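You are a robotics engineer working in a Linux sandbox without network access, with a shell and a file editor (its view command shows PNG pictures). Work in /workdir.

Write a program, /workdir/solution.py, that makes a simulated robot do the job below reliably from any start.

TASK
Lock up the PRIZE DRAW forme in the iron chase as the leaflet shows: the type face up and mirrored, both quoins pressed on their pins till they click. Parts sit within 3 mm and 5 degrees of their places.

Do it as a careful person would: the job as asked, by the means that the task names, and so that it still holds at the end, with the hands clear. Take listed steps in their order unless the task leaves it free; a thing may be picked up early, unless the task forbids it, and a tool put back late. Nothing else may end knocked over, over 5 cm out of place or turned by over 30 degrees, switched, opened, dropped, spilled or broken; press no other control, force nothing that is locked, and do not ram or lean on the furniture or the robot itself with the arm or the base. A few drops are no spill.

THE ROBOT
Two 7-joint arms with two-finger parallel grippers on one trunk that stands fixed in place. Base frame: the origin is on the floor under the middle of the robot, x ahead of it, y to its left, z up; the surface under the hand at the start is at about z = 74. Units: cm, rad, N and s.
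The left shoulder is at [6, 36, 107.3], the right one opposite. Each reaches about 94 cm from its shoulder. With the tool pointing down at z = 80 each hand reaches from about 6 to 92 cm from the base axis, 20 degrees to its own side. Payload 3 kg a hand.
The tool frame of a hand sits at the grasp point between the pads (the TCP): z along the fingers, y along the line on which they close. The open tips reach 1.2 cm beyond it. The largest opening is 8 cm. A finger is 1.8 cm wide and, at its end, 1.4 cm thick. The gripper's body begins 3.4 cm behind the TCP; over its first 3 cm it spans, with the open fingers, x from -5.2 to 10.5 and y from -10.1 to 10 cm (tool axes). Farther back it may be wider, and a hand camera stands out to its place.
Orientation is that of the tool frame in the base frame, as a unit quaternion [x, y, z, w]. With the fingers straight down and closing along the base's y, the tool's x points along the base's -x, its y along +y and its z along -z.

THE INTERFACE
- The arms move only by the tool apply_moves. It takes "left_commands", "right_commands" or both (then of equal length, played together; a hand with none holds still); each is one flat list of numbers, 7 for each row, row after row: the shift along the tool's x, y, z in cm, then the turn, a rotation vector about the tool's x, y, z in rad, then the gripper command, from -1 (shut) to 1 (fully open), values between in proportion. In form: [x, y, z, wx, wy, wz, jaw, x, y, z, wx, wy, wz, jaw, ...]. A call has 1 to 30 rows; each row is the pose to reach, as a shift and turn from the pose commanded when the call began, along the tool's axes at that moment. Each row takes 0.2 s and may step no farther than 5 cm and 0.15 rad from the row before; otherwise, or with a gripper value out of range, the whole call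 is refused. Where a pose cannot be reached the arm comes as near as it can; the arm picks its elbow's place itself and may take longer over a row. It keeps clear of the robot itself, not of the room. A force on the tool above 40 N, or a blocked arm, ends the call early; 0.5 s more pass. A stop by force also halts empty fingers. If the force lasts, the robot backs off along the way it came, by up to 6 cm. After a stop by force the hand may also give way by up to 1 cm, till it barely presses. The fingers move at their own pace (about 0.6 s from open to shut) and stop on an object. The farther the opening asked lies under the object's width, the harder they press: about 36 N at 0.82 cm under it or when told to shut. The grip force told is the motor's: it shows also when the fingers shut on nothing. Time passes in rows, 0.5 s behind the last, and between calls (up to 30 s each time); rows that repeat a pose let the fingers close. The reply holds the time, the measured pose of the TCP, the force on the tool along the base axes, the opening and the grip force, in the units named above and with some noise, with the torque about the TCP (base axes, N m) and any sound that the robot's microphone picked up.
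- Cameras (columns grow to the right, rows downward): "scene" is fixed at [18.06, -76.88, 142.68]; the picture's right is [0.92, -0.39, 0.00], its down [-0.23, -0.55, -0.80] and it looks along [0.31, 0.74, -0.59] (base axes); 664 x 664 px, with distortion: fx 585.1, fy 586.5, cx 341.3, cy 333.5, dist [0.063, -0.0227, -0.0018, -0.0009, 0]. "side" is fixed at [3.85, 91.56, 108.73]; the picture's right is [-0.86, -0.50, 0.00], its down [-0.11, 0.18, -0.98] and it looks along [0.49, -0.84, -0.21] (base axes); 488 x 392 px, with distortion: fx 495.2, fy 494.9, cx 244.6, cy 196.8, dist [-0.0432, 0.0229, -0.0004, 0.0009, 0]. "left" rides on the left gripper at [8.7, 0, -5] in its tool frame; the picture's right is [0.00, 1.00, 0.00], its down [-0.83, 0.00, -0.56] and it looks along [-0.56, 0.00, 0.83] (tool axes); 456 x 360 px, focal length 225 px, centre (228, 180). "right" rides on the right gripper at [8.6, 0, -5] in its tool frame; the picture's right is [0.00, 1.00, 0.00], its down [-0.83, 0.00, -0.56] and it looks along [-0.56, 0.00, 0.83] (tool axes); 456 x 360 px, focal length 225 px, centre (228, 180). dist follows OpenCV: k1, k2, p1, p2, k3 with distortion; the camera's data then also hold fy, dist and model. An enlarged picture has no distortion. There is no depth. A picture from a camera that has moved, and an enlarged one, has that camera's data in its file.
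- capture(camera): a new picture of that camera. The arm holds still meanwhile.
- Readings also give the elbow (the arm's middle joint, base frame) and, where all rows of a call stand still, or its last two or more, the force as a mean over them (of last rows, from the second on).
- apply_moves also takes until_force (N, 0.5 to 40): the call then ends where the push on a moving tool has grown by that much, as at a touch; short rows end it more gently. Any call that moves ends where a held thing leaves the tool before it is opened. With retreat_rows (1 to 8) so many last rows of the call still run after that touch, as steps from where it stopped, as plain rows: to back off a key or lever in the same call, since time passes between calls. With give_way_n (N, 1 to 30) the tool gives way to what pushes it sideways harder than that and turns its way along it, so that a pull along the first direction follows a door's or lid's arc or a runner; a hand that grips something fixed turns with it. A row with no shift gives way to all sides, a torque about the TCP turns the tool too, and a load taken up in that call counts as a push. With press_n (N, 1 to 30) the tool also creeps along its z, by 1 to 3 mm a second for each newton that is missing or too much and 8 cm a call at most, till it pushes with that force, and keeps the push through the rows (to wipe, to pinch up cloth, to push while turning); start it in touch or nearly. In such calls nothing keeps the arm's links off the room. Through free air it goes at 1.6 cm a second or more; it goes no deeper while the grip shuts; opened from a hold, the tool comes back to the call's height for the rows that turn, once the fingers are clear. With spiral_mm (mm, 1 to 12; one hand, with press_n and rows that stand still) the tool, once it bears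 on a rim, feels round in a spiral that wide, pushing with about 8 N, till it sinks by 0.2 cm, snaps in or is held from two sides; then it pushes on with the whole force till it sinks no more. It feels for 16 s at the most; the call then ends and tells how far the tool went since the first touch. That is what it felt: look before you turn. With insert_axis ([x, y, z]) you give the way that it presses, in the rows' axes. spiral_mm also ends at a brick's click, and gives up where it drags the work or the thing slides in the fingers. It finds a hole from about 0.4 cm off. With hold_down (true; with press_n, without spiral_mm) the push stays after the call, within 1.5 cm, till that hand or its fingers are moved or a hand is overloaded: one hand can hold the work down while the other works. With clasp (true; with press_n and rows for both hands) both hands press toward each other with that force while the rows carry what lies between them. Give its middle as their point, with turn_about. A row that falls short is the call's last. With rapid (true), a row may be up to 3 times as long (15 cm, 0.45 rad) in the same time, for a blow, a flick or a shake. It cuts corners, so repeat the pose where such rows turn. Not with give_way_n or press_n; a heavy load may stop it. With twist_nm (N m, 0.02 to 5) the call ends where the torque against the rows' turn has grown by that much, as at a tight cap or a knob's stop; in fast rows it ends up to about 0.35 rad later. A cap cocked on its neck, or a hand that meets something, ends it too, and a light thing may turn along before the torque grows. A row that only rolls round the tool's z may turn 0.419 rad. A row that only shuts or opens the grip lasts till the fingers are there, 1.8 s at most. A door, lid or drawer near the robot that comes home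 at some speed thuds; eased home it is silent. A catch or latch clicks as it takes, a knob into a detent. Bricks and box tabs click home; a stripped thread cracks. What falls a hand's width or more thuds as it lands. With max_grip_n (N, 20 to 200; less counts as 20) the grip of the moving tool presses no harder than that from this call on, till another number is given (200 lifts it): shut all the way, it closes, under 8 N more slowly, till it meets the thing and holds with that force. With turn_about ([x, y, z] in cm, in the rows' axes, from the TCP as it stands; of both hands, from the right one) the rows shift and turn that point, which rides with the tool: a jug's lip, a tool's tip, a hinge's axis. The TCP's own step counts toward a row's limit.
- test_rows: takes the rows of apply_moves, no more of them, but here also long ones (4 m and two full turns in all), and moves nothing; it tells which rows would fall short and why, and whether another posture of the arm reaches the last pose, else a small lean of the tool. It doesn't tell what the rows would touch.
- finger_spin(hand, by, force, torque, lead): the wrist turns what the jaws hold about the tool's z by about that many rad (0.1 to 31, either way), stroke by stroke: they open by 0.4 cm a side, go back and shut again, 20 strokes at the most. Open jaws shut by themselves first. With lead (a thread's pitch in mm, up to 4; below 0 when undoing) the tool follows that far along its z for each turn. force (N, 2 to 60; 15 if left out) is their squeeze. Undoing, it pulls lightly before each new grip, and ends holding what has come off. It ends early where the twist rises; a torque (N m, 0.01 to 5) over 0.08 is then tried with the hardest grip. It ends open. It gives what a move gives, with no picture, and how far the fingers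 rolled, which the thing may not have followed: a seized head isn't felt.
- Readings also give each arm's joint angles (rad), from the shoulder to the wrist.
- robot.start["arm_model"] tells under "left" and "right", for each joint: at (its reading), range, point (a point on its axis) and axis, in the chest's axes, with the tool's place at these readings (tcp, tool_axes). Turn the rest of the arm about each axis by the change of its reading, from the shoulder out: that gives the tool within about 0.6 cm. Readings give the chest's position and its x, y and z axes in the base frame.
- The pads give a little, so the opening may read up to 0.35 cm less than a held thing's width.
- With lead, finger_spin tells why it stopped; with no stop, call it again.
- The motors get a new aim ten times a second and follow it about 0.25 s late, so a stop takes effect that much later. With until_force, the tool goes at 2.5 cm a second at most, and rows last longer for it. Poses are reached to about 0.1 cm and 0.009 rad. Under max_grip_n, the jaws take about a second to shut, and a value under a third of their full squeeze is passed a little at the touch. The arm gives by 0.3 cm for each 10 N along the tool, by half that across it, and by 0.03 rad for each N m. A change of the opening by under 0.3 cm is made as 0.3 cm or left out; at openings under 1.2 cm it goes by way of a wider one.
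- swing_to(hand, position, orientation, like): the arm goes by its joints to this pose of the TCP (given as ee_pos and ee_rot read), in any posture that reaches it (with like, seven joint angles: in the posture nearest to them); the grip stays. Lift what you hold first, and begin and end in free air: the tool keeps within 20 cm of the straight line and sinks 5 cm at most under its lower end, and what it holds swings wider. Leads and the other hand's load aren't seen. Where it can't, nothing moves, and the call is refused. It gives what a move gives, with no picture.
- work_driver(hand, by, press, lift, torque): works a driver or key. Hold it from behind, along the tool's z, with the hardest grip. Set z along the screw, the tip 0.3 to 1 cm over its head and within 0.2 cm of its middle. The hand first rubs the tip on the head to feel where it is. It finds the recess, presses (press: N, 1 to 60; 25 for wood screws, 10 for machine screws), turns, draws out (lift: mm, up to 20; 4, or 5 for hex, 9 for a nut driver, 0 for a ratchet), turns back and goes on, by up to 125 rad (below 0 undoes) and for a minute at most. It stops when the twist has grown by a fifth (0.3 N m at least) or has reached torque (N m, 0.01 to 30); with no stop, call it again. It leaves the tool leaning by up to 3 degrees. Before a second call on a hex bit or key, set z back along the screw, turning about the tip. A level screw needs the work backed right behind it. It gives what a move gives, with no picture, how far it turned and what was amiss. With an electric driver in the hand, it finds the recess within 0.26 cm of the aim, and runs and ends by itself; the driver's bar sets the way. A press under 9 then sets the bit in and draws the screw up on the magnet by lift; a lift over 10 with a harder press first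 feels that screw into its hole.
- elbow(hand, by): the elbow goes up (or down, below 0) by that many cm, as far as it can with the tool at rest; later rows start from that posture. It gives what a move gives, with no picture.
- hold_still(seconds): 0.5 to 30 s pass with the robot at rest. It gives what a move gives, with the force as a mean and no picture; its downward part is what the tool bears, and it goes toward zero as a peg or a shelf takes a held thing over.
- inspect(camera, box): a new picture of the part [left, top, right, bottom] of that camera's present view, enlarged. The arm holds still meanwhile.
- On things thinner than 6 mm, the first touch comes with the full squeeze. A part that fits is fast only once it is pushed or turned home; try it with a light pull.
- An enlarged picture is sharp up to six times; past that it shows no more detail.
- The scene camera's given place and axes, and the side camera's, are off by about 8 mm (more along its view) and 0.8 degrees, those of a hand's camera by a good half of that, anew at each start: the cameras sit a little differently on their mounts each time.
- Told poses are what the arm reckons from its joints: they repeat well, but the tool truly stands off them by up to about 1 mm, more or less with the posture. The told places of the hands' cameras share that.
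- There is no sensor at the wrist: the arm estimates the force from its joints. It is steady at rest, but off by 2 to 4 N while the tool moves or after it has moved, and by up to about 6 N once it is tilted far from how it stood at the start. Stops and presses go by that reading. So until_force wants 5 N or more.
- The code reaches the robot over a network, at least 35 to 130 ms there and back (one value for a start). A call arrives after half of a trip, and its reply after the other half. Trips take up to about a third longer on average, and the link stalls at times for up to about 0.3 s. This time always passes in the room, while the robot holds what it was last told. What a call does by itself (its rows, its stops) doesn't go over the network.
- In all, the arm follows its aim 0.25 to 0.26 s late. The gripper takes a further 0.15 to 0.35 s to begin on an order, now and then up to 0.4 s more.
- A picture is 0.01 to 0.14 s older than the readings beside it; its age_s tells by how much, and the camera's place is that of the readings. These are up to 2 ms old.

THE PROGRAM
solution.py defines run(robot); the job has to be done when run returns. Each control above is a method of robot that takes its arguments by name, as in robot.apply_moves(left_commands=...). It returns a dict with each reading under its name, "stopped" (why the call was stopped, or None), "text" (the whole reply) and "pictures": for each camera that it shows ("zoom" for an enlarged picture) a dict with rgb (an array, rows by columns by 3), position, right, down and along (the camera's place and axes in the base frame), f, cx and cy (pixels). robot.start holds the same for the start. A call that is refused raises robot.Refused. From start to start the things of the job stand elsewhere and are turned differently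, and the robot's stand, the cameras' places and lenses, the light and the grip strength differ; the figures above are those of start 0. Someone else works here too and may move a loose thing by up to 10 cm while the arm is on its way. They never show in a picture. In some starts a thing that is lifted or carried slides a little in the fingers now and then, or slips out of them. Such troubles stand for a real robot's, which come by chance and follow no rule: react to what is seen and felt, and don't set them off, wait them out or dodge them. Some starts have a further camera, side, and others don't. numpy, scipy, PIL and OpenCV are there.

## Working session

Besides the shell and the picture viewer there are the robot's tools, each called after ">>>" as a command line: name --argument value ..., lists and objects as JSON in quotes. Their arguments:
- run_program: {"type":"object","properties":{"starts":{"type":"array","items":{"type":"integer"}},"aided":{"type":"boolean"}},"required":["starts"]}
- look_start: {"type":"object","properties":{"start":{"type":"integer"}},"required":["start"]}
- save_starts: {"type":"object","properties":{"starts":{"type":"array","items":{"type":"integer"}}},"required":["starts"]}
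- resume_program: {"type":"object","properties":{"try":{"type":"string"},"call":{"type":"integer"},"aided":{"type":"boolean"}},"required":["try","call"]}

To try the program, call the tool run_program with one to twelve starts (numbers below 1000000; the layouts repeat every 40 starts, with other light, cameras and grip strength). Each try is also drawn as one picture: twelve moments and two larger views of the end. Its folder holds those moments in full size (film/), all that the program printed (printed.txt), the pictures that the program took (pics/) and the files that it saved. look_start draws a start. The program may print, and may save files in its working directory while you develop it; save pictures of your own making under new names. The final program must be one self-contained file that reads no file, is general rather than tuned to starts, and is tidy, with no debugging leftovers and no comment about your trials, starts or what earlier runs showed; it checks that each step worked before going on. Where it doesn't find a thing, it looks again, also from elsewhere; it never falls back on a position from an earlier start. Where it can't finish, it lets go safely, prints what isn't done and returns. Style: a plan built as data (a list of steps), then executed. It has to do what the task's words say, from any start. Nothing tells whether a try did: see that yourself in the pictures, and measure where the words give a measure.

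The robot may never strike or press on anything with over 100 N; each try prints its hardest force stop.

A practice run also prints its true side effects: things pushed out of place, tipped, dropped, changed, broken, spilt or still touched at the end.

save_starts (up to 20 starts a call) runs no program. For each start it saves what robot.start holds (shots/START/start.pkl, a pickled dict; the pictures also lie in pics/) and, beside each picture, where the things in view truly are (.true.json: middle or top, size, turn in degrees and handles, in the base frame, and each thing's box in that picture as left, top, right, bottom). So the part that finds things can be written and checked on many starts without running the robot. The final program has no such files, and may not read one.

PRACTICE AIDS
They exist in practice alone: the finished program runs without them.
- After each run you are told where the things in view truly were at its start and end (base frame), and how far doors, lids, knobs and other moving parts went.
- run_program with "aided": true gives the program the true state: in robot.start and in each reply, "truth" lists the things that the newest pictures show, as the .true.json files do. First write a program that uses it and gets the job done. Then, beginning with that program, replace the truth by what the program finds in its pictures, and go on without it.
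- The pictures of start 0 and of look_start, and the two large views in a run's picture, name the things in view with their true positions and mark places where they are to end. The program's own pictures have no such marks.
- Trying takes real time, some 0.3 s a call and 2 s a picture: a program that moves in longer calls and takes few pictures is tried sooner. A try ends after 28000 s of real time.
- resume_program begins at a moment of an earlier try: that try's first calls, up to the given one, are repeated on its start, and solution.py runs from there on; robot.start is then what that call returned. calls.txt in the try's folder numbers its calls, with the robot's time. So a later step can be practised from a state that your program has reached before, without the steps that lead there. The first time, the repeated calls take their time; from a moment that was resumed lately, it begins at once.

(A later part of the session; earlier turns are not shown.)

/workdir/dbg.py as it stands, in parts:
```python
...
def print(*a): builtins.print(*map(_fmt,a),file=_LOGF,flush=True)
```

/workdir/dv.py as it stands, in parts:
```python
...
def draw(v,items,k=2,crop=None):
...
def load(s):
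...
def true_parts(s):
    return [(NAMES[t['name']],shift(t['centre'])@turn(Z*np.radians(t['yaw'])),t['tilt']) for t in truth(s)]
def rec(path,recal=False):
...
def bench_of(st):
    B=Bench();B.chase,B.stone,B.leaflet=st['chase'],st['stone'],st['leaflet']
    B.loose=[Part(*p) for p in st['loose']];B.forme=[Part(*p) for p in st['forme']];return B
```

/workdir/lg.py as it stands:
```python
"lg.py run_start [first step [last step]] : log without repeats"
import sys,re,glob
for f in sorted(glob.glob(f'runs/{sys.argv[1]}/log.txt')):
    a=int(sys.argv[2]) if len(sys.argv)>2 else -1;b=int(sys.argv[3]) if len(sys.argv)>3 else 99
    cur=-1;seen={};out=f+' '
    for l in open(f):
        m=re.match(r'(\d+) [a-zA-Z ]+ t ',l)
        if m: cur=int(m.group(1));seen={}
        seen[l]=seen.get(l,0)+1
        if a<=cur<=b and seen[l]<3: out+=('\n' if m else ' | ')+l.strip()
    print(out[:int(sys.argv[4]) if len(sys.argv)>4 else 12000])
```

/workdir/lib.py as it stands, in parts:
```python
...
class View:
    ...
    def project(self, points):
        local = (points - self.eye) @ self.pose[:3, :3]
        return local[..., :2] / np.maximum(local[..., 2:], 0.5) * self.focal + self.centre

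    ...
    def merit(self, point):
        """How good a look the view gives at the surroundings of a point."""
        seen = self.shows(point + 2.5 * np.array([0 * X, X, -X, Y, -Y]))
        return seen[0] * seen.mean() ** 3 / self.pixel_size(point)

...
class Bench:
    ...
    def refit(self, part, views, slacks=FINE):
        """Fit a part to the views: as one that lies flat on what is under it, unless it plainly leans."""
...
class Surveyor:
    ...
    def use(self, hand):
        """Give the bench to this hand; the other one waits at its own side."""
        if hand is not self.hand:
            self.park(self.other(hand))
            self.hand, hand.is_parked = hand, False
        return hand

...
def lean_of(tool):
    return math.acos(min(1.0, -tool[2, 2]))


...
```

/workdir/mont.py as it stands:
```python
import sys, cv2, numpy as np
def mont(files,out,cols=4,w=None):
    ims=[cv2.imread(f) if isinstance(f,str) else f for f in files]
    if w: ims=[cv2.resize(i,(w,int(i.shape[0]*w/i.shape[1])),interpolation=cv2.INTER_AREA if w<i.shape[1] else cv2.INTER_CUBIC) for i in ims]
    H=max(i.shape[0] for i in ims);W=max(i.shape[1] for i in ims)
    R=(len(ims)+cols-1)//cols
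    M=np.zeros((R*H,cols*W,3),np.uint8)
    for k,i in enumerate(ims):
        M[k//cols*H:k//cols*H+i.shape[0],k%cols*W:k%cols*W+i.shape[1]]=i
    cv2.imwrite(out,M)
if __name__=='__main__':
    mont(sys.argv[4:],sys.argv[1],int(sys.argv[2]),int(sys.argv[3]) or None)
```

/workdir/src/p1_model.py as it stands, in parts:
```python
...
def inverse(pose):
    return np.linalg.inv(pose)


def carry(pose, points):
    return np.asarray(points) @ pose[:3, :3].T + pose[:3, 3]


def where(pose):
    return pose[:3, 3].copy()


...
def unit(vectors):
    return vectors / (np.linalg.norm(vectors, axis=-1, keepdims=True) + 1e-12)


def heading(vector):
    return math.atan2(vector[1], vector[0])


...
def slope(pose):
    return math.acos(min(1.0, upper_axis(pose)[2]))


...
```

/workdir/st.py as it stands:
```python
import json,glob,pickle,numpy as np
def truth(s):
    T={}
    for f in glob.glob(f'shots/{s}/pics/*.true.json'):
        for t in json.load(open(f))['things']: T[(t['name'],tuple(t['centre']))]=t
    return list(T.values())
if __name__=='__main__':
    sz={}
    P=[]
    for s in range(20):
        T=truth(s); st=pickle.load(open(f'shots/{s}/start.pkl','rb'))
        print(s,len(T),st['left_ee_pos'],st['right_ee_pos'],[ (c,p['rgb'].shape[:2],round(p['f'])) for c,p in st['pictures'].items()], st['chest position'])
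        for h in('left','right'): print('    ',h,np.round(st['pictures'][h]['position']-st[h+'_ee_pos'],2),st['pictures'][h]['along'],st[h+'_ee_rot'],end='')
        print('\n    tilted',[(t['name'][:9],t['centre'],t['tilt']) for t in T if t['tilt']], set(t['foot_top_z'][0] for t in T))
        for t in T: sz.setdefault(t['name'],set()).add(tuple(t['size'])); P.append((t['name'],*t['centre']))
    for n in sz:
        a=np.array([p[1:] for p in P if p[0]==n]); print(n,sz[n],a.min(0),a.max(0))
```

View /workdir/start0/pics/000_scene.png

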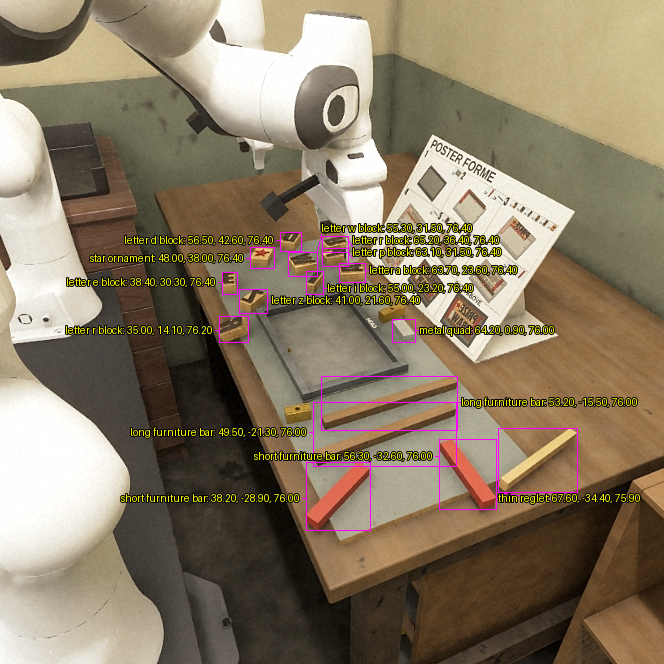

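```bash
cd /workdir && cat > rl.py <<'E'
"rl.py run tag [t0 t1]: readings in the chase frame"
from dv import *
R=pickle.load(open(f'runs/{sys.argv[1]}/R.pkl','rb'))
tag=sys.argv[2];t0,t1=map(float,sys.argv[3:5]) if len(sys.argv)>3 else (0,1e9)
C=R['snap'][tag]['chase'] if tag in R['snap'] else R['state']['chase']
f=lambda a,n=2:' '.join('%.*f'%(n,x) for x in a)
for l in R['log']:
    if l['tag']==tag and t0<=l['time']<=t1:
        P=inverse(C)@l['pose'];A=inverse(C)@l.get('aim',l['pose'])
        print(l['time'],l['hand'][0],f(where(P)),'| aim',f(where(A)-where(P)),'| yaw %.2f lean %.2f'%(heading(-P[:3,0]),lean_of(P)),'| F',f(l['f']@C[:3,:3],0),'| w',l['w'],(l['stopped'] or '')[:60], 'OOR' if 'out of reach' in l['text'] else '', re.findall(r'sound[^\n]*',l['text']) or '')
E
python rl.py 013_start6 14 835 900
```

```text
835.3 r 36.07 10.55 1.28 | aim -0.06 -0.13 -0.12 | yaw 1.75 lean 0.00 | F -1 0 2 | w 3.78   
837.2 r 35.99 10.54 1.28 | aim 0.02 -0.12 -0.12 | yaw 1.75 lean 0.00 | F -0 0 3 | w 2.02   
838.4 r 36.01 10.47 5.32 | aim -0.00 -0.05 0.04 | yaw 1.75 lean 0.00 | F -0 1 1 | w 2.02   
840.5 r 9.26 -6.05 5.42 | aim 0.02 -0.16 -0.05 | yaw 1.57 lean 0.00 | F -0 2 1 | w 2.02   
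843.7 r 9.32 -6.09 1.80 | aim -0.01 -0.18 -0.05 | yaw 1.57 lean 0.00 | F -1 1 1 | w 2.02   
845.1 r 8.99 -5.74 1.75 | aim -0.19 -0.18 0.00 | yaw 1.56 lean 0.00 | F 5 -0 0 | w 2.02   
846.7 r 9.00 -5.74 1.73 | aim -0.20 -0.18 0.02 | yaw 1.56 lean 0.00 | F -1 0 1 | w 2.52   
847.9 r 8.74 -5.80 5.97 | aim 0.06 -0.12 -0.02 | yaw 1.57 lean 0.00 | F -1 1 1 | w 2.52   
849.6 r 6.18 4.64 14.70 | aim -0.08 -0.13 -0.07 | yaw 1.17 lean 0.35 | F -2 -0 2 | w 7.98   
852.4 r 8.90 -7.20 5.15 | aim -0.01 -0.11 -0.05 | yaw 1.56 lean 0.00 | F -1 -0 2 | w 0.0   
854.4 r 8.90 -7.15 1.64 | aim -0.01 -0.16 -0.04 | yaw 1.56 lean 0.00 | F -0 1 2 | w 0.0   
857.2 r 8.88 -5.63 1.66 | aim 0.02 -0.00 -0.06 | yaw 1.56 lean 0.00 | F -0 -2 2 | w 0.0 stopped in row 10 (right hand): the force on the tool change  
858.8 r 8.86 -5.88 5.85 | aim 0.03 -0.05 -0.05 | yaw 1.56 lean 0.00 | F -1 1 1 | w 0.0   
860.6 r 6.07 4.45 14.64 | aim -0.02 0.00 -0.01 | yaw 1.17 lean 0.35 | F -1 1 2 | w 8.01   
863.3 r 13.39 0.96 5.75 | aim -0.00 0.01 0.00 | yaw 1.57 lean 0.00 | F -0 0 2 | w 3.19   
865.3 r 13.33 0.96 2.24 | aim 0.06 0.01 0.01 | yaw 1.57 lean 0.00 | F -0 -0 2 | w 3.19   
866.4 r 13.06 1.02 2.26 | aim -0.24 -0.04 -0.01 | yaw 1.57 lean 0.00 | F 4 -1 2 | w 3.08   
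868.0 r 13.12 1.03 6.49 | aim 0.00 -0.06 -0.04 | yaw 1.57 lean 0.00 | F 0 1 1 | w 3.19   
869.9 r 6.10 4.50 14.66 | aim -0.02 -0.03 -0.03 | yaw 1.17 lean 0.35 | F -1 1 1 | w 8.01   
873.0 r 13.45 0.92 5.84 | aim -0.01 0.02 -0.09 | yaw 1.57 lean 0.01 | F -1 -0 2 | w 3.19   
875.0 r 13.38 0.95 2.35 | aim 0.06 -0.01 -0.10 | yaw 1.57 lean 0.01 | F -1 -0 1 | w 3.19   
876.4 r 13.03 0.94 2.24 | aim -0.21 0.00 0.01 | yaw 1.56 lean 0.00 | F 5 -0 1 | w 3.11   
877.9 r 13.09 0.96 6.48 | aim 0.03 -0.02 -0.03 | yaw 1.57 lean 0.00 | F -1 0 2 | w 3.19   
879.7 r 6.09 4.49 14.67 | aim -0.01 -0.05 -0.04 | yaw 1.17 lean 0.35 | F -1 2 2 | w 8.01   
882.1 r 6.09 4.49 14.64 | aim -0.01 -0.05 -0.01 | yaw 1.18 lean 0.35 | F -0 1 2 | w 8.01   
884.2 r 6.09 4.49 14.64 | aim -0.01 -0.05 -0.01 | yaw 1.18 lean 0.35 | F -0 1 2 | w 8.01   
886.6 r 6.09 4.49 14.64 | aim -0.01 -0.05 -0.01 | yaw 1.18 lean 0.35 | F -0 1 2 | w 8.01   
888.9 r 6.09 4.49 14.64 | aim -0.01 -0.05 -0.01 | yaw 1.18 lean 0.35 | F -0 2 2 | w 8.01   
891.1 r 6.09 4.49 14.64 | aim -0.01 -0.05 -0.01 | yaw 1.18 lean 0.35 | F -0 2 2 | w 8.01   
893.2 r 6.09 4.49 14.64 | aim -0.01 -0.05 -0.01 | yaw 1.18 lean 0.35 | F -0 1 2 | w 8.01   
895.4 r 6.09 4.49 14.64 | aim -0.01 -0.05 -0.01 | yaw 1.18 lean 0.35 | F -0 1 2 | w 8.01   
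```

```bash
cd /workdir && python rl.py 013_start6 13 745 810 | cut -c1-130; python rl.py 013_start6 15 930 960 | cut -c1-130;  python rl.py 013_start6 16 965 990 | cut -c1-130
```

```text
747.6 l -20.27 -8.69 2.26 | aim 0.02 -0.03 -0.09 | yaw -1.42 lean 0.00 | F -1 1 2 | w 6.8   
749.2 l -20.28 -8.69 2.21 | aim 0.03 -0.03 -0.04 | yaw -1.42 lean 0.00 | F -1 1 1 | w 4.98   
750.4 l -20.26 -8.71 6.42 | aim 0.01 -0.01 -0.05 | yaw -1.42 lean 0.00 | F 0 -1 -0 | w 4.98   
753.5 l 6.45 -3.53 6.38 | aim 0.02 -0.00 -0.01 | yaw -0.00 lean 0.00 | F -1 -1 0 | w 4.98   
756.8 l 6.42 -3.57 2.97 | aim 0.03 -0.01 -0.04 | yaw 0.00 lean 0.01 | F 2 -2 1 | w 4.98   
758.2 l 6.15 -3.35 2.97 | aim -0.21 0.12 -0.04 | yaw 0.00 lean 0.01 | F 6 -3 -0 | w 4.98   
759.8 l 6.18 -3.35 2.97 | aim -0.24 0.12 -0.04 | yaw 0.00 lean 0.01 | F 1 -1 0 | w 5.49   
760.9 l 5.87 -3.23 7.17 | aim 0.07 0.01 -0.04 | yaw 0.00 lean 0.01 | F 1 -2 -1 | w 5.49   
762.5 l 7.45 -1.34 14.80 | aim -0.05 0.04 -0.03 | yaw -0.00 lean 0.35 | F -0 -1 -0 | w 7.98   
766.7 l 6.02 -7.21 5.09 | aim 0.05 -0.03 0.01 | yaw 1.57 lean 0.01 | F 1 -0 1 | w 0.0   
768.7 l 6.03 -7.21 1.60 | aim 0.04 -0.03 -0.00 | yaw 1.57 lean 0.00 | F 0 -1 -1 | w 0.0   
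771.0 l 6.05 -5.63 1.61 | aim 0.02 0.16 -0.01 | yaw 1.57 lean 0.00 | F -1 -5 2 | w 0.0   
772.7 l 6.07 -5.75 5.81 | aim 0.00 -0.02 -0.01 | yaw 1.57 lean 0.00 | F -0 1 -1 | w 0.0   
774.5 l 1.57 2.86 14.86 | aim -0.05 0.07 -0.09 | yaw 1.95 lean 0.35 | F -0 -1 -0 | w 8.01   
777.4 l 9.81 -2.21 5.84 | aim 0.02 -0.01 -0.09 | yaw 1.57 lean 0.00 | F 0 -2 1 | w 0.0   
779.3 l 9.84 -2.26 2.21 | aim -0.01 0.04 0.04 | yaw 1.57 lean 0.00 | F 1 -1 1 | w 0.0   
780.7 l 9.27 -2.19 2.29 | aim -0.17 -0.03 -0.04 | yaw 1.57 lean 0.00 | F 5 -1 0 | w 0.0   
782.3 l 9.42 -2.20 6.48 | aim -0.02 -0.02 -0.03 | yaw 1.57 lean 0.00 | F 1 -1 -1 | w 0.0   
784.1 l 1.64 2.84 14.82 | aim -0.05 0.08 -0.05 | yaw 1.95 lean 0.35 | F -0 0 1 | w 8.01   
786.5 l 10.09 -2.18 5.83 | aim -0.02 -0.04 -0.08 | yaw 1.57 lean 0.01 | F 0 0 2 | w 0.0   
788.5 l 10.05 -2.31 2.26 | aim 0.02 0.09 -0.01 | yaw 1.57 lean 0.00 | F 0 0 -0 | w 0.0   
790.3 l 9.24 -2.26 2.32 | aim -0.18 0.03 -0.07 | yaw 1.57 lean 0.01 | F 6 0 0 | w 0.0   
791.8 l 9.36 -2.20 6.47 | aim 0.00 -0.03 -0.02 | yaw 1.57 lean 0.01 | F 0 -1 1 | w 0.0   
793.5 l 1.48 2.88 14.82 | aim 0.07 0.03 -0.05 | yaw 1.95 lean 0.35 | F 1 1 -1 | w 7.98   
794.6 l 1.49 2.88 14.83 | aim 0.06 0.03 -0.06 | yaw 1.95 lean 0.35 | F 1 1 -1 | w 7.98   
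796.3 l 2.12 1.80 22.31 | aim 0.07 0.02 -0.02 | yaw 2.35 lean 0.45 | F -2 -2 -1 | w 7.98   
802.3 l 10.42 -2.29 5.13 | aim 0.04 0.06 -0.03 | yaw -0.01 lean 0.00 | F 0 0 0 | w 0.0   
804.3 l 10.47 -2.25 1.64 | aim -0.01 0.02 -0.04 | yaw -0.00 lean 0.00 | F -0 0 0 | w 0.0   
806.9 l 8.83 -2.26 1.70 | aim -0.19 0.04 -0.10 | yaw -0.00 lean 0.00 | F 6 -1 0 | w 0.0   
808.5 l 8.94 -2.27 5.88 | aim -0.00 0.05 -0.08 | yaw -0.00 lean 0.00 | F 0 -0 -1 | w 0.0   
809.8 l 7.33 -1.29 14.73 | aim 0.06 0.01 0.04 | yaw -0.01 lean 0.35 | F 3 -1 0 | w 7.95   
932.0 r 18.26 -5.60 1.72 | aim 0.04 -0.08 -0.05 | yaw 1.61 lean 0.00 | F -1 1 2 | w 3.39   
933.5 r 18.27 -5.66 1.67 | aim 0.03 -0.02 -0.00 | yaw 1.62 lean 0.00 | F -2 1 2 | w 1.62   
934.7 r 18.26 -5.67 5.94 | aim 0.04 -0.01 -0.07 | yaw 1.62 lean 0.00 | F -0 1 1 | w 1.62   
938.4 r 9.68 -5.87 7.31 | aim 0.01 -0.04 -0.09 | yaw 3.13 lean 0.06 | F -0 0 1 | w 1.62   
941.4 r 9.87 -5.82 3.94 | aim 0.00 -0.05 -0.02 | yaw 3.14 lean 0.07 | F -0 1 2 | w 1.62   
943.2 r 9.53 -5.55 3.90 | aim 0.01 0.01 0.02 | yaw -3.14 lean 0.07 | F -0 -0 2 | w 1.62 stopped in row 4 (right hand): the force o
944.7 r 9.57 -5.53 3.68 | aim -0.04 0.04 0.01 | yaw 3.14 lean 0.05 | F -1 -1 1 | w 1.62 stopped in row 4 (right hand): the force o
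945.9 r 9.56 -5.42 3.69 | aim -0.03 -0.07 -0.00 | yaw 3.14 lean 0.05 | F -0 0 1 | w 2.13   
947.0 r 9.54 -5.45 7.85 | aim -0.01 -0.04 0.04 | yaw 3.14 lean 0.05 | F -0 1 0 | w 2.13   
948.6 r -3.63 -4.36 14.87 | aim -0.21 -0.04 -0.24 | yaw -2.76 lean 0.34 | F 1 2 1 | w 8.01   
951.3 r 1.57 -9.63 5.13 | aim 0.08 -0.02 -0.03 | yaw 3.14 lean 0.02 | F -1 1 1 | w 3.22   
953.3 r 1.65 -9.56 1.74 | aim 0.00 -0.09 -0.14 | yaw 3.14 lean 0.01 | F -0 2 2 | w 3.22   
954.5 r 1.59 -9.37 1.72 | aim 0.06 0.21 -0.12 | yaw 3.14 lean 0.01 | F -1 -5 4 | w 3.11   
956.0 r 1.73 -9.42 5.86 | aim -0.07 -0.04 -0.06 | yaw 3.14 lean 0.01 | F -1 -0 1 | w 3.22   
957.7 r -3.78 -4.31 14.85 | aim -0.15 -0.08 -0.22 | yaw -2.75 lean 0.34 | F 0 1 0 | w 8.01   
966.6 l -7.78 15.07 8.07 | aim -0.00 0.03 -0.13 | yaw 1.65 lean 0.01 | F 1 0 1 | w 3.53   
970.0 l -7.70 15.09 1.91 | aim 0.01 0.04 0.00 | yaw 1.65 lean 0.01 | F 0 0 0 | w 3.53   
971.2 l -7.69 15.09 1.93 | aim -0.00 0.04 -0.02 | yaw 1.65 lean 0.01 | F 0 0 0 | w 1.79   
972.4 l -7.71 15.11 6.06 | aim 0.01 0.02 0.05 | yaw 1.65 lean 0.01 | F 0 0 -2 | w 1.79   
976.3 l -0.03 -7.58 6.13 | aim 0.03 0.13 -0.01 | yaw -0.01 lean 0.00 | F 1 -1 -0 | w 1.79   
977.3 l -0.17 -7.46 4.46 | aim 0.06 0.03 -0.00 | yaw -0.00 lean 0.02 | F -1 -0 -1 | w 1.79   
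979.0 l -0.10 -7.42 3.91 | aim 0.05 -0.00 -0.00 | yaw -0.00 lean 0.02 | F -2 1 -1 | w 1.79 stopped in row 4 (left hand): the force
979.7 l -0.10 -7.43 3.91 | aim 0.05 0.01 -0.00 | yaw -0.00 lean 0.02 | F -1 1 -1 | w 1.79   
980.9 l -0.10 -7.52 7.11 | aim 0.05 0.10 -0.01 | yaw -0.00 lean 0.02 | F -1 -1 0 | w 1.79   
981.7 l -0.07 -7.50 6.07 | aim 0.02 0.08 -0.01 | yaw -0.00 lean 0.02 | F 2 0 0 | w 1.79   
982.7 l -0.10 -7.47 4.48 | aim 0.00 0.05 -0.04 | yaw -0.00 lean 0.03 | F 1 -1 0 | w 1.79   
984.2 l -0.03 -7.48 3.93 | aim -0.00 0.08 0.00 | yaw -0.00 lean 0.03 | F -1 -0 1 | w 1.79 stopped in row 4 (left hand): the force 
985.0 l -0.04 -7.48 3.93 | aim 0.01 0.08 0.00 | yaw -0.00 lean 0.03 | F -0 -0 0 | w 1.79   
986.2 l -0.08 -7.47 7.14 | aim 0.05 0.07 -0.04 | yaw -0.00 lean 0.03 | F 1 1 -1 | w 1.79   
987.0 l -0.08 -7.46 6.01 | aim 0.05 0.06 0.05 | yaw -0.00 lean 0.03 | F 1 0 -1 | w 1.79   
988.0 l -0.06 -7.49 4.44 | aim 0.00 0.09 0.00 | yaw -0.00 lean 0.04 | F 2 -0 1 | w 1.79   
989.5 l -0.05 -7.47 3.94 | aim 0.01 0.07 0.00 | yaw -0.00 lean 0.04 | F -0 -0 2 | w 1.79 stopped in row 4 (left hand): the force o
```

```bash
cd /workdir && python rl.py 013_start6 15 895 912 | cut -c1-100; python lg.py 013_start13 -1 1 1500; python - <<'E'
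from dv import *
R=pickle.load(open('runs/013_start13/R.pkl','rb'))
L=[l for l in R['log'] if l['hand']=='right']
n=0
for i,l in enumerate(L):
    if 'out of reach' in l['text'] and n<2:
        n+=1
        for m in L[i-3:i+1]: print(m['time'],where(m['pose']),m['q'],m['elbow'],'goal',where(m['goal']),round(heading(-m['goal'][:3,0]),2),round(lean_of(m['goal']),2))
        print(l['text'][:400])
st=pickle.load(open('shots/13/start.pkl','rb'));print(st['arm_model']['right']['range'])
E
```

```text
907.1 r 24.43 -6.41 7.63 | aim -0.00 -0.01 0.03 | yaw 1.57 lean 0.00 | F -1 1 1 | w 3.42   
910.4 r 24.37 -6.41 1.66 | aim 0.07 -0.03 0.01 | yaw 1.57 lean 0.00 | F -1 -1 2 | w 3.42   
911.6 r 24.38 -6.40 1.66 | aim 0.06 -0.04 0.01 | yaw 1.57 lean 0.00 | F -1 -0 2 | w 0.0   
runs/013_start13/log.txt  | scores 0.579 0.883 | lookalike [35.3 31.5] | lookalike [38.8 31.6] | lookalike [23.9 23.5] | recognise [90.66 -13.43 74.8] quad 0.635 True 0.473 | recognise [50.96 -14.58 76.25] short quoin 0.837 True 3.72e-07 | recognise [77.09 29.17 76.35] R 0.75 True 7.1e-07 | recognise [70.26 31.53 76.39] W 0.676 True 5.43e-07 | t 152.7 44 [65.04 4.05 75.61] Counter() [[P 0.586] [long quoin 0.584] [I 0.566] [D 0.562]]
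0 long bar t 152.7 pic 44 | grasp right 2.89 [9.55 0 0.79] lean 0 open 3.39 | hover 0.93 [0.01 -0.04 -0.02] 0 | lookalike [46.5 40.5] | width 1.63 1.69 29.1 | in hand 0.93 1 [-0.11 0 -0.03] [0 -0.01 0] | chase 0.81 [-0.08 -0.08 0] 0.0009 | landing [[0.32 -2.15 1.06] [-0.19 -1.8 1.06] [-0.16 -1.8 0.18]] | long bar: a pose was out of reach | push [0 1 0] right 0 [7.91 3.18 1.6] [7.91 5.49 1.6] -0 | long bar: a pose was out of reach
1 short bar t 217.4 pic 46 | grasp right 3.99 [0 1.38 0.76] lean 0.21 open 3.81 | hover 0.98 [0.25 0 0.12] 0.272 | width 2.04 2.11 28.9 | short bar: a pose was out of reach | short bar: a pose was out of reach | Traceback (most recent call last): | File "solution.py", line 1652, in run | S.carry_out(PLAN) | ~~~~~~~~~~~^^^^^^ | File "solution.py", line 1601, in carry_out | raise Setback(f'the {step.kind} does not go into its place') | <run_path>.Setback: the short bar does not go into its place | 
202.2 [70.77 -5.58 77.44] [ 2.815 -1.445 -1.922  1.36  -1.372  1.271 -0.593] [ 38.49 -38.79 108.41] goal [70.707 -5.437 77.442] 1.57 0.01
203.6 [70.79 -5.58 77.45] [ 2.815 -1.445 -1.922  1.358 -1.37   1.272 -0.593] [ 38.52 -38.8  108.49] goal [70.707 -5.437 77.442] 1.57 0.01
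204.7 [70.72 -5.46 81.67] [ 2.796 -1.388 -1.88   1.388 -1.332  1.319 -0.59 ] [ 38.3 -39.3 110.6] goal [70.707 -5.437 81.642] 1.57 0.01
206.2 [68.56 -0.22 85.31] [ 2.855 -1.593 -1.571  1.414 -1.737  1.62  -0.782] [ 38.59 -37.   106.6 ] goal [65.663  7.035 90.231] 2.36 0.35
time: 206.2
left_ee_pos: [42.05, 47.94, 107.28]
left_ee_rot: [0.388, 0.921, -0.002, 0.0]
left_ft_force: [0.5, -0.6, 0.2]
left_wrist_torque: [0.09, 0.11, -0.03]
left_width: 7.99
left_gripper_force: 0.0
left_joint angles: [0.293, -0.616, -0.56, 2.569, -0.34, 1.136, -0.831]
left_elbow: [-4.7, 43.81, 137.1]
right_ee_pos: [68.56, -0.22, 85.31]
right_ee_rot: [0.813, -0.577, 0.075, 0.014]
right_ft_force:
210.7 [68.14 -3.96 77.18] [ 2.763 -1.536 -1.815  1.45  -1.508  1.337 -0.504] [ 38.39 -40.18 106.42] goal [68.127 -3.938 77.214] 1.57 0.0
213.8 [70.04 -3.93 77.23] [ 2.806 -1.545 -1.813  1.36  -1.496  1.342 -0.552] [ 38.51 -38.79 106.11] goal [70.439 -3.942 77.214] 1.57 0.0
215.4 [69.71 -3.98 81.44] [ 2.78  -1.487 -1.775  1.407 -1.454  1.386 -0.539] [ 38.41 -39.59 108.31] goal [69.74  -3.941 81.414] 1.57 0.0
216.7 [68.16  0.22 84.85] [ 2.855 -1.614 -1.562  1.419 -1.742  1.62  -0.742] [ 38.6  -37.01 106.  ] goal [65.663  7.035 90.231] 2.36 0.35
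time: 216.7
left_ee_pos: [42.04, 47.96, 107.27]
left_ee_rot: [0.388, 0.921, -0.002, 0.001]
left_ft_force: [1.7, 0.8, -0.4]
left_wrist_torque: [-0.09, 0.25, 0.04]
left_width: 7.99
left_gripper_force: 0.0
left_joint angles: [0.293, -0.614, -0.56, 2.569, -0.34, 1.136, -0.831]
left_elbow: [-4.7, 43.81, 137.1]
right_ee_pos: [68.16, 0.22, 84.85]
right_ee_rot: [0.803, -0.592, 0.067, 0.009]
right_ft_force
[[-2.86234, 2.86234], [-1.72788, 1.72788], [-2.86234, 2.86234], [0.10472, 3.03687], [-2.86234, 2.86234], [-0.57596, 3.12414], [-3.64774, 2.07694]]
```

```bash
cd /workdir && cat > t_sw.py <<'E'
from dv import *
import matplotlib;matplotlib.use('Agg')
E
python - <<'E'
from dv import *
def sw(l,sh):
    w=carry(l['pose'],-20.7*Z);a=unit(w-sh);up=unit(Z-a*a[2]);e=l['elbow']-sh
    return math.atan2(e@np.cross(a,up),e@up)
for s in (13,6,2):
  R=pickle.load(open(f'runs/013_start{s}/R.pkl','rb'))
  for h in('left','right'):
    sh=np.array([6,36 if h=='left' else -36,107.3])
    L=[l for l in R['log'] if l['hand']==h];out=[];last=9
    for l in L:
        a=sw(l,sh)
        if abs(a-last)>.25: out.append('%d:%.1f(%.1f,%.1f,%.1f)'%(l['time'],a,*l['q'][:3]));last=a
    print(s,h,*out[:28])
R=pickle.load(open(f'runs/013_start13/R.pkl','rb'))
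print([l['text'][l['text'].index('out of reach')-200:][:520] for l in R['log'] if 'out of reach' in l['text']][0])
st=pickle.load(open('shots/13/start.pkl','rb'));m=st['arm_model']['right'];print({k:np.round(m[k],2).tolist() for k in ('at','point','axis','tcp')})
E
```

```text
13 left 0:0.0(0.0,-0.1,0.0) 17:-0.4(-0.2,0.6,0.8) 27:-0.0(-0.3,-0.5,-0.0) 141:-0.3(-0.2,0.9,0.4) 152:0.2(0.5,0.5,-0.4) 183:-0.3(0.3,-0.6,-0.6)
13 right 0:-0.0(0.6,-0.2,0.1) 2:0.4(0.4,-0.7,-0.6) 30:-0.2(0.8,0.7,-0.2) 49:-0.4(0.3,0.7,-0.6) 52:-0.1(0.8,0.2,-0.6) 56:0.6(0.6,-0.7,-0.8) 112:1.3(2.9,-1.4,-1.9) 118:0.9(2.2,-0.8,-1.8) 121:0.5(2.4,-0.5,-1.9) 124:0.8(2.1,-0.8,-1.8) 128:1.1(1.0,-1.2,-1.0) 186:0.8(2.5,-0.9,-2.1) 195:1.1(2.9,-1.3,-2.0) 206:1.6(2.9,-1.6,-1.6)
6 left 0:0.0(-0.1,-0.5,0.0) 15:-0.3(-0.0,0.5,0.5) 30:0.0(-0.4,-0.5,0.1) 60:-0.3(0.0,0.5,0.6) 68:0.0(-0.4,-0.0,0.3) 212:-0.5(0.5,0.9,0.6) 221:-0.2(0.1,0.6,0.3) 257:-0.7(-0.4,0.8,0.8) 266:-0.4(-0.4,0.4,0.9) 273:-0.1(-0.7,0.2,0.7) 281:-0.5(-0.2,0.8,0.7) 306:-0.1(-0.2,0.2,0.4) 325:-0.5(-0.1,0.8,0.6) 388:-0.2(-0.2,0.7,0.3) 398:-0.5(0.0,0.9,0.6) 423:-0.1(-0.2,0.4,0.1) 433:-0.3(-0.3,0.5,0.6) 437:-0.7(-0.1,0.9,0.9) 490:0.4(-1.0,-0.6,0.6) 534:-0.6(-0.4,0.9,0.7) 545:-0.9(-0.6,0.9,1.1) 555:-0.5(-0.3,0.6,0.7) 594:-0.8(-0.6,0.9,1.1) 828:-1.0(-2.2,1.1,2.1)
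6 right 0:-0.0(0.6,-0.3,0.2) 2:0.4(0.3,-0.6,-0.6) 33:-0.1(0.8,0.6,-0.2) 58:0.4(0.3,-0.6,-0.6) 120:-0.0(0.7,0.1,-0.1) 157:0.3(-0.0,0.8,0.4) 494:-0.1(0.2,0.5,-0.2) 531:0.6(0.6,-0.8,-0.8) 832:-0.5(0.7,0.8,-0.7) 938:-0.3(1.1,0.5,-0.5) 963:0.6(0.6,-0.8,-0.9)
2 left 0:-0.0(0.0,-0.4,-0.0) 308:-0.3(0.2,-0.6,-0.5)
2 right 0:-0.0(0.6,-0.2,0.2) 3:0.4(0.3,-0.6,-0.6) 31:-0.0(0.8,0.4,-0.1) 56:0.4(0.4,-0.6,-0.6) 108:-0.3(0.9,0.5,-0.5) 116:-0.6(1.4,0.8,-0.8) 191:0.9(0.9,-1.0,-1.0) 316:0.6(2.5,-0.6,-1.3) 348:1.1(2.9,-1.1,-2.0)
right_wrist_torque: [0.22, 0.29, 0.1]
right_width: 7.99
right_gripper_force: 0.0
right_joint angles: [2.855, -1.593, -1.571, 1.414, -1.737, 1.62, -0.782]
right_elbow: [38.59, -37.0, 106.6]
right hand out of reach, approached as far as the arm can: row 4 (row 4: joint 1 at its end (1 is at the shoulder); short by 2.5 cm and 0.122 rad)
right joints allow a turn about the tool's z of: [2.793, -2.793]
chest position: [-0.0, -0.02, 107.3]
chest axes: [[1.0, 0.0, 0.0], [0.0, 1.0, 0.0], [0.0, 0.0, 1.0]]
{'at': [0.63, -0.23, 0.1, 2.33, 0.03, 1.03, 0.72], 'point': [[6.0, -36.0, 0.0], [6.0, -36.0, 0.0], [0.25, -40.23, 30.78], [6.22, -34.85, 32.64], [34.18, -10.28, 20.09], [34.18, -10.28, 20.09], [40.82, -4.5, 9.4]], 'axis': [[0.0, 0.0, 1.0], [-0.59, 0.81, 0.0], [-0.18, -0.13, 0.97], [-0.67, 0.75, -0.02], [0.65, 0.56, -0.51], [-0.66, 0.76, 0.0], [0.0, 0.0, -1.0]], 'tcp': [40.83, -4.49, -0.6]}
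```

```bash
cd /workdir && python lg.py 013_start4 -1 -1 700; python lg.py 013_start4 6 6 700; python lg.py 013_start2 -1 -1 700;python lg.py 013_start2 5 5 1100
```

```text
runs/013_start4/log.txt  | scores 0.547 0.867 | lookalike [35.5 29.3] | lookalike [41.7 33.8] | lookalike [23.1 22.5] | recognise [57.24 30.91 76.34] P 0.775 True 1.35e-07 | recognise [46.44 30.63 76.35] I 0.703 True 3.36e-07 | recognise [55.4 39.66 76.33] D 0.812 True 3.85e-07 | t 133.2 42 [50.1 4.02 75.58] Counter() [[R 0.57] [short quoin 0.565] [long quoin 0.552]]
runs/013_start4/log.txt 
6 R t 382.1 pic 66 | grasp left 1.11 [0 0 1.41] lean 0 open 6.78 | hover 0.45 [0.08 0.23 -0.01] 0 | R: the R is not where it was | grasp left 1.11 [0 0 1.41] lean 0 open 6.78 | hover 0.47 [0.16 0.3 -0.01] 0 | R: the R is not where it was | hover 0.46 [0.18 0.28 -0.01] 0 | hover 0.46 [0.09 0.12 -0.01] 0 | hover 0.5 [0.07 0.08 -0.01] 0 | hover 0.44 [0.11 0.23 -0.01] 0 | hover 0.46 [0.11 0.26 0] 0 | hover 0.45 [0.15 0.29 -0.01] 0 | Traceback (most recent call last): | File "solution.py", line 1652, in run | S.carry_out(PLAN) | ~~~~~~~~~~~^^^^^^ | File "solution.py", line 1601, in carry_out | raise Setback(f'the {step.kind} does not go into its place') | <run_path>.Setba
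runs/013_start2/log.txt  | scores 0.623 0.879 | lookalike [35.3 32.6] | lookalike [41.2 36.2] | lookalike [23.4 22.9] | t 70.8 34 [50.05 3.98 75.6] Counter() [[I 0.556]]
runs/013_start2/log.txt 
5 I t 283.7 pic 52 | grasp right 2.19 [0 0 1.41] lean 0.15 open 6.78 | hover 0.44 [0 0.02 -0.13] 0.021 | I: the I is not where it was | grasp right 2.61 [0 0 1.41] lean 0.36 open 6.78 | hover 0.6 [0.05 -0.34 -0.67] 0.02 | width 4.96 5.08 25.3 | I: stopped in row 4 (right hand): the held thing left the tool; the commanded pose is now the measured one | I: a pose was out of reach | I: a pose was out of reach | Traceback (most recent call last): | File "solution.py", line 1652, in run | S.carry_out(PLAN) | ~~~~~~~~~~~^^^^^^ | File "solution.py", line 1601, in carry_out | raise Setback(f'the {step.kind} does not go into its place') | <run_path>.Setback: the I does not go into its place | 
```

```bash
cd /workdir && python - <<'E'
from dv import *
ims=[]
for run,tag,kind,ns in (('013_start4','6','R',(66,67)),('013_start2','5','I',(52,53,55))):
    V,B,R=rec(run);B=bench_of(R['snap'][tag])
    ps=[p for p in B.loose if p.kind==kind]
    p=max(ps,key=lambda p:V[ns[0]].merit(where(p.pose)))
    print(where(p.pose),heading(p.pose[:3,0]),slope(p.pose),[(where(T),heading(T[:3,0]),t) for k,T,t in true_parts(int(run[9:])) if k==kind])
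    for n in ns: ims.append(draw(V[n],[(p.shape,p.pose)],2,(where(p.pose),5)))
mont(ims,'o.png',5)
E
```

```text
[44.673 22.057 76.331] -1.8995708258068091 1.843171846397668e-07 [(array([44.6, 22. , 76.4]), -1.9024088846738192, 0), (array([64.6, 39.8, 76.4]), 1.7976891295541595, 0)]
[35.853  5.476 76.405] 3.0840975998483326 0.14934920093422002 [(array([35.9,  5.5, 76.4]), -0.05235987755982989, 0)]
```

View /workdir/o.png

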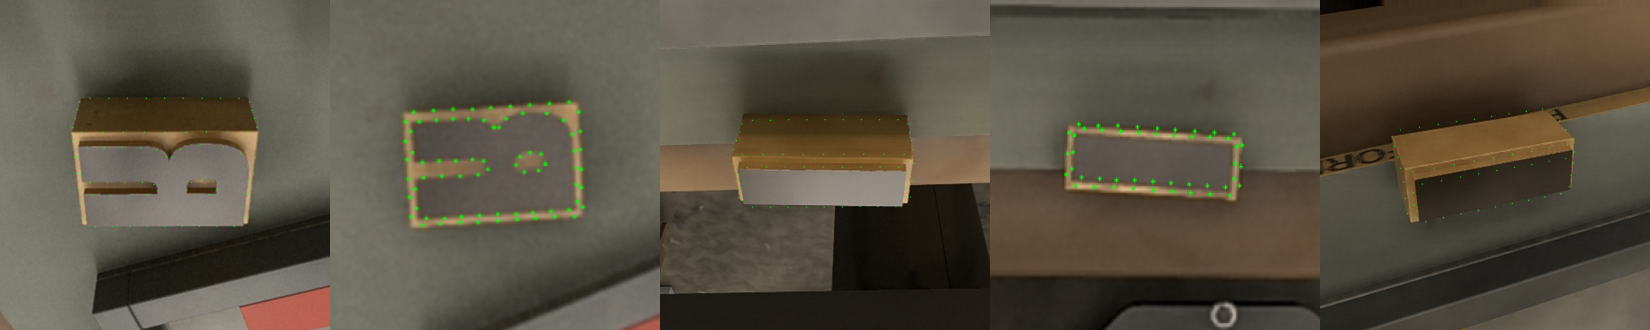

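```bash
cd /workdir && python - <<'E'
from dv import *
ims=[]
for run,tag,kind,n in (('013_start4','6','R',66),('013_start6','10','W',None),('013_start6','2','star',None)):
    V,B,R=rec(run);B=bench_of(R['snap'][tag])
    v=V[n] if n else [v for v in V if v.tag==tag][0]
    p=max([p for p in B.loose if p.kind==kind],key=lambda p:v.merit(where(p.pose)))
    B.refit(p,[v]);print(p.score)
    im=draw(v,[(p.shape,p.pose)],4);u=((v.project(where(p.pose))+.5)*4).astype(int)
    ims.append(cv2.getRectSubPix(im,(600,560),tuple(map(float,u))))
mont(ims,'o.png',3)
E
```

```text
0.448465174495091
0.8510185575944975
0.791003985528155
```

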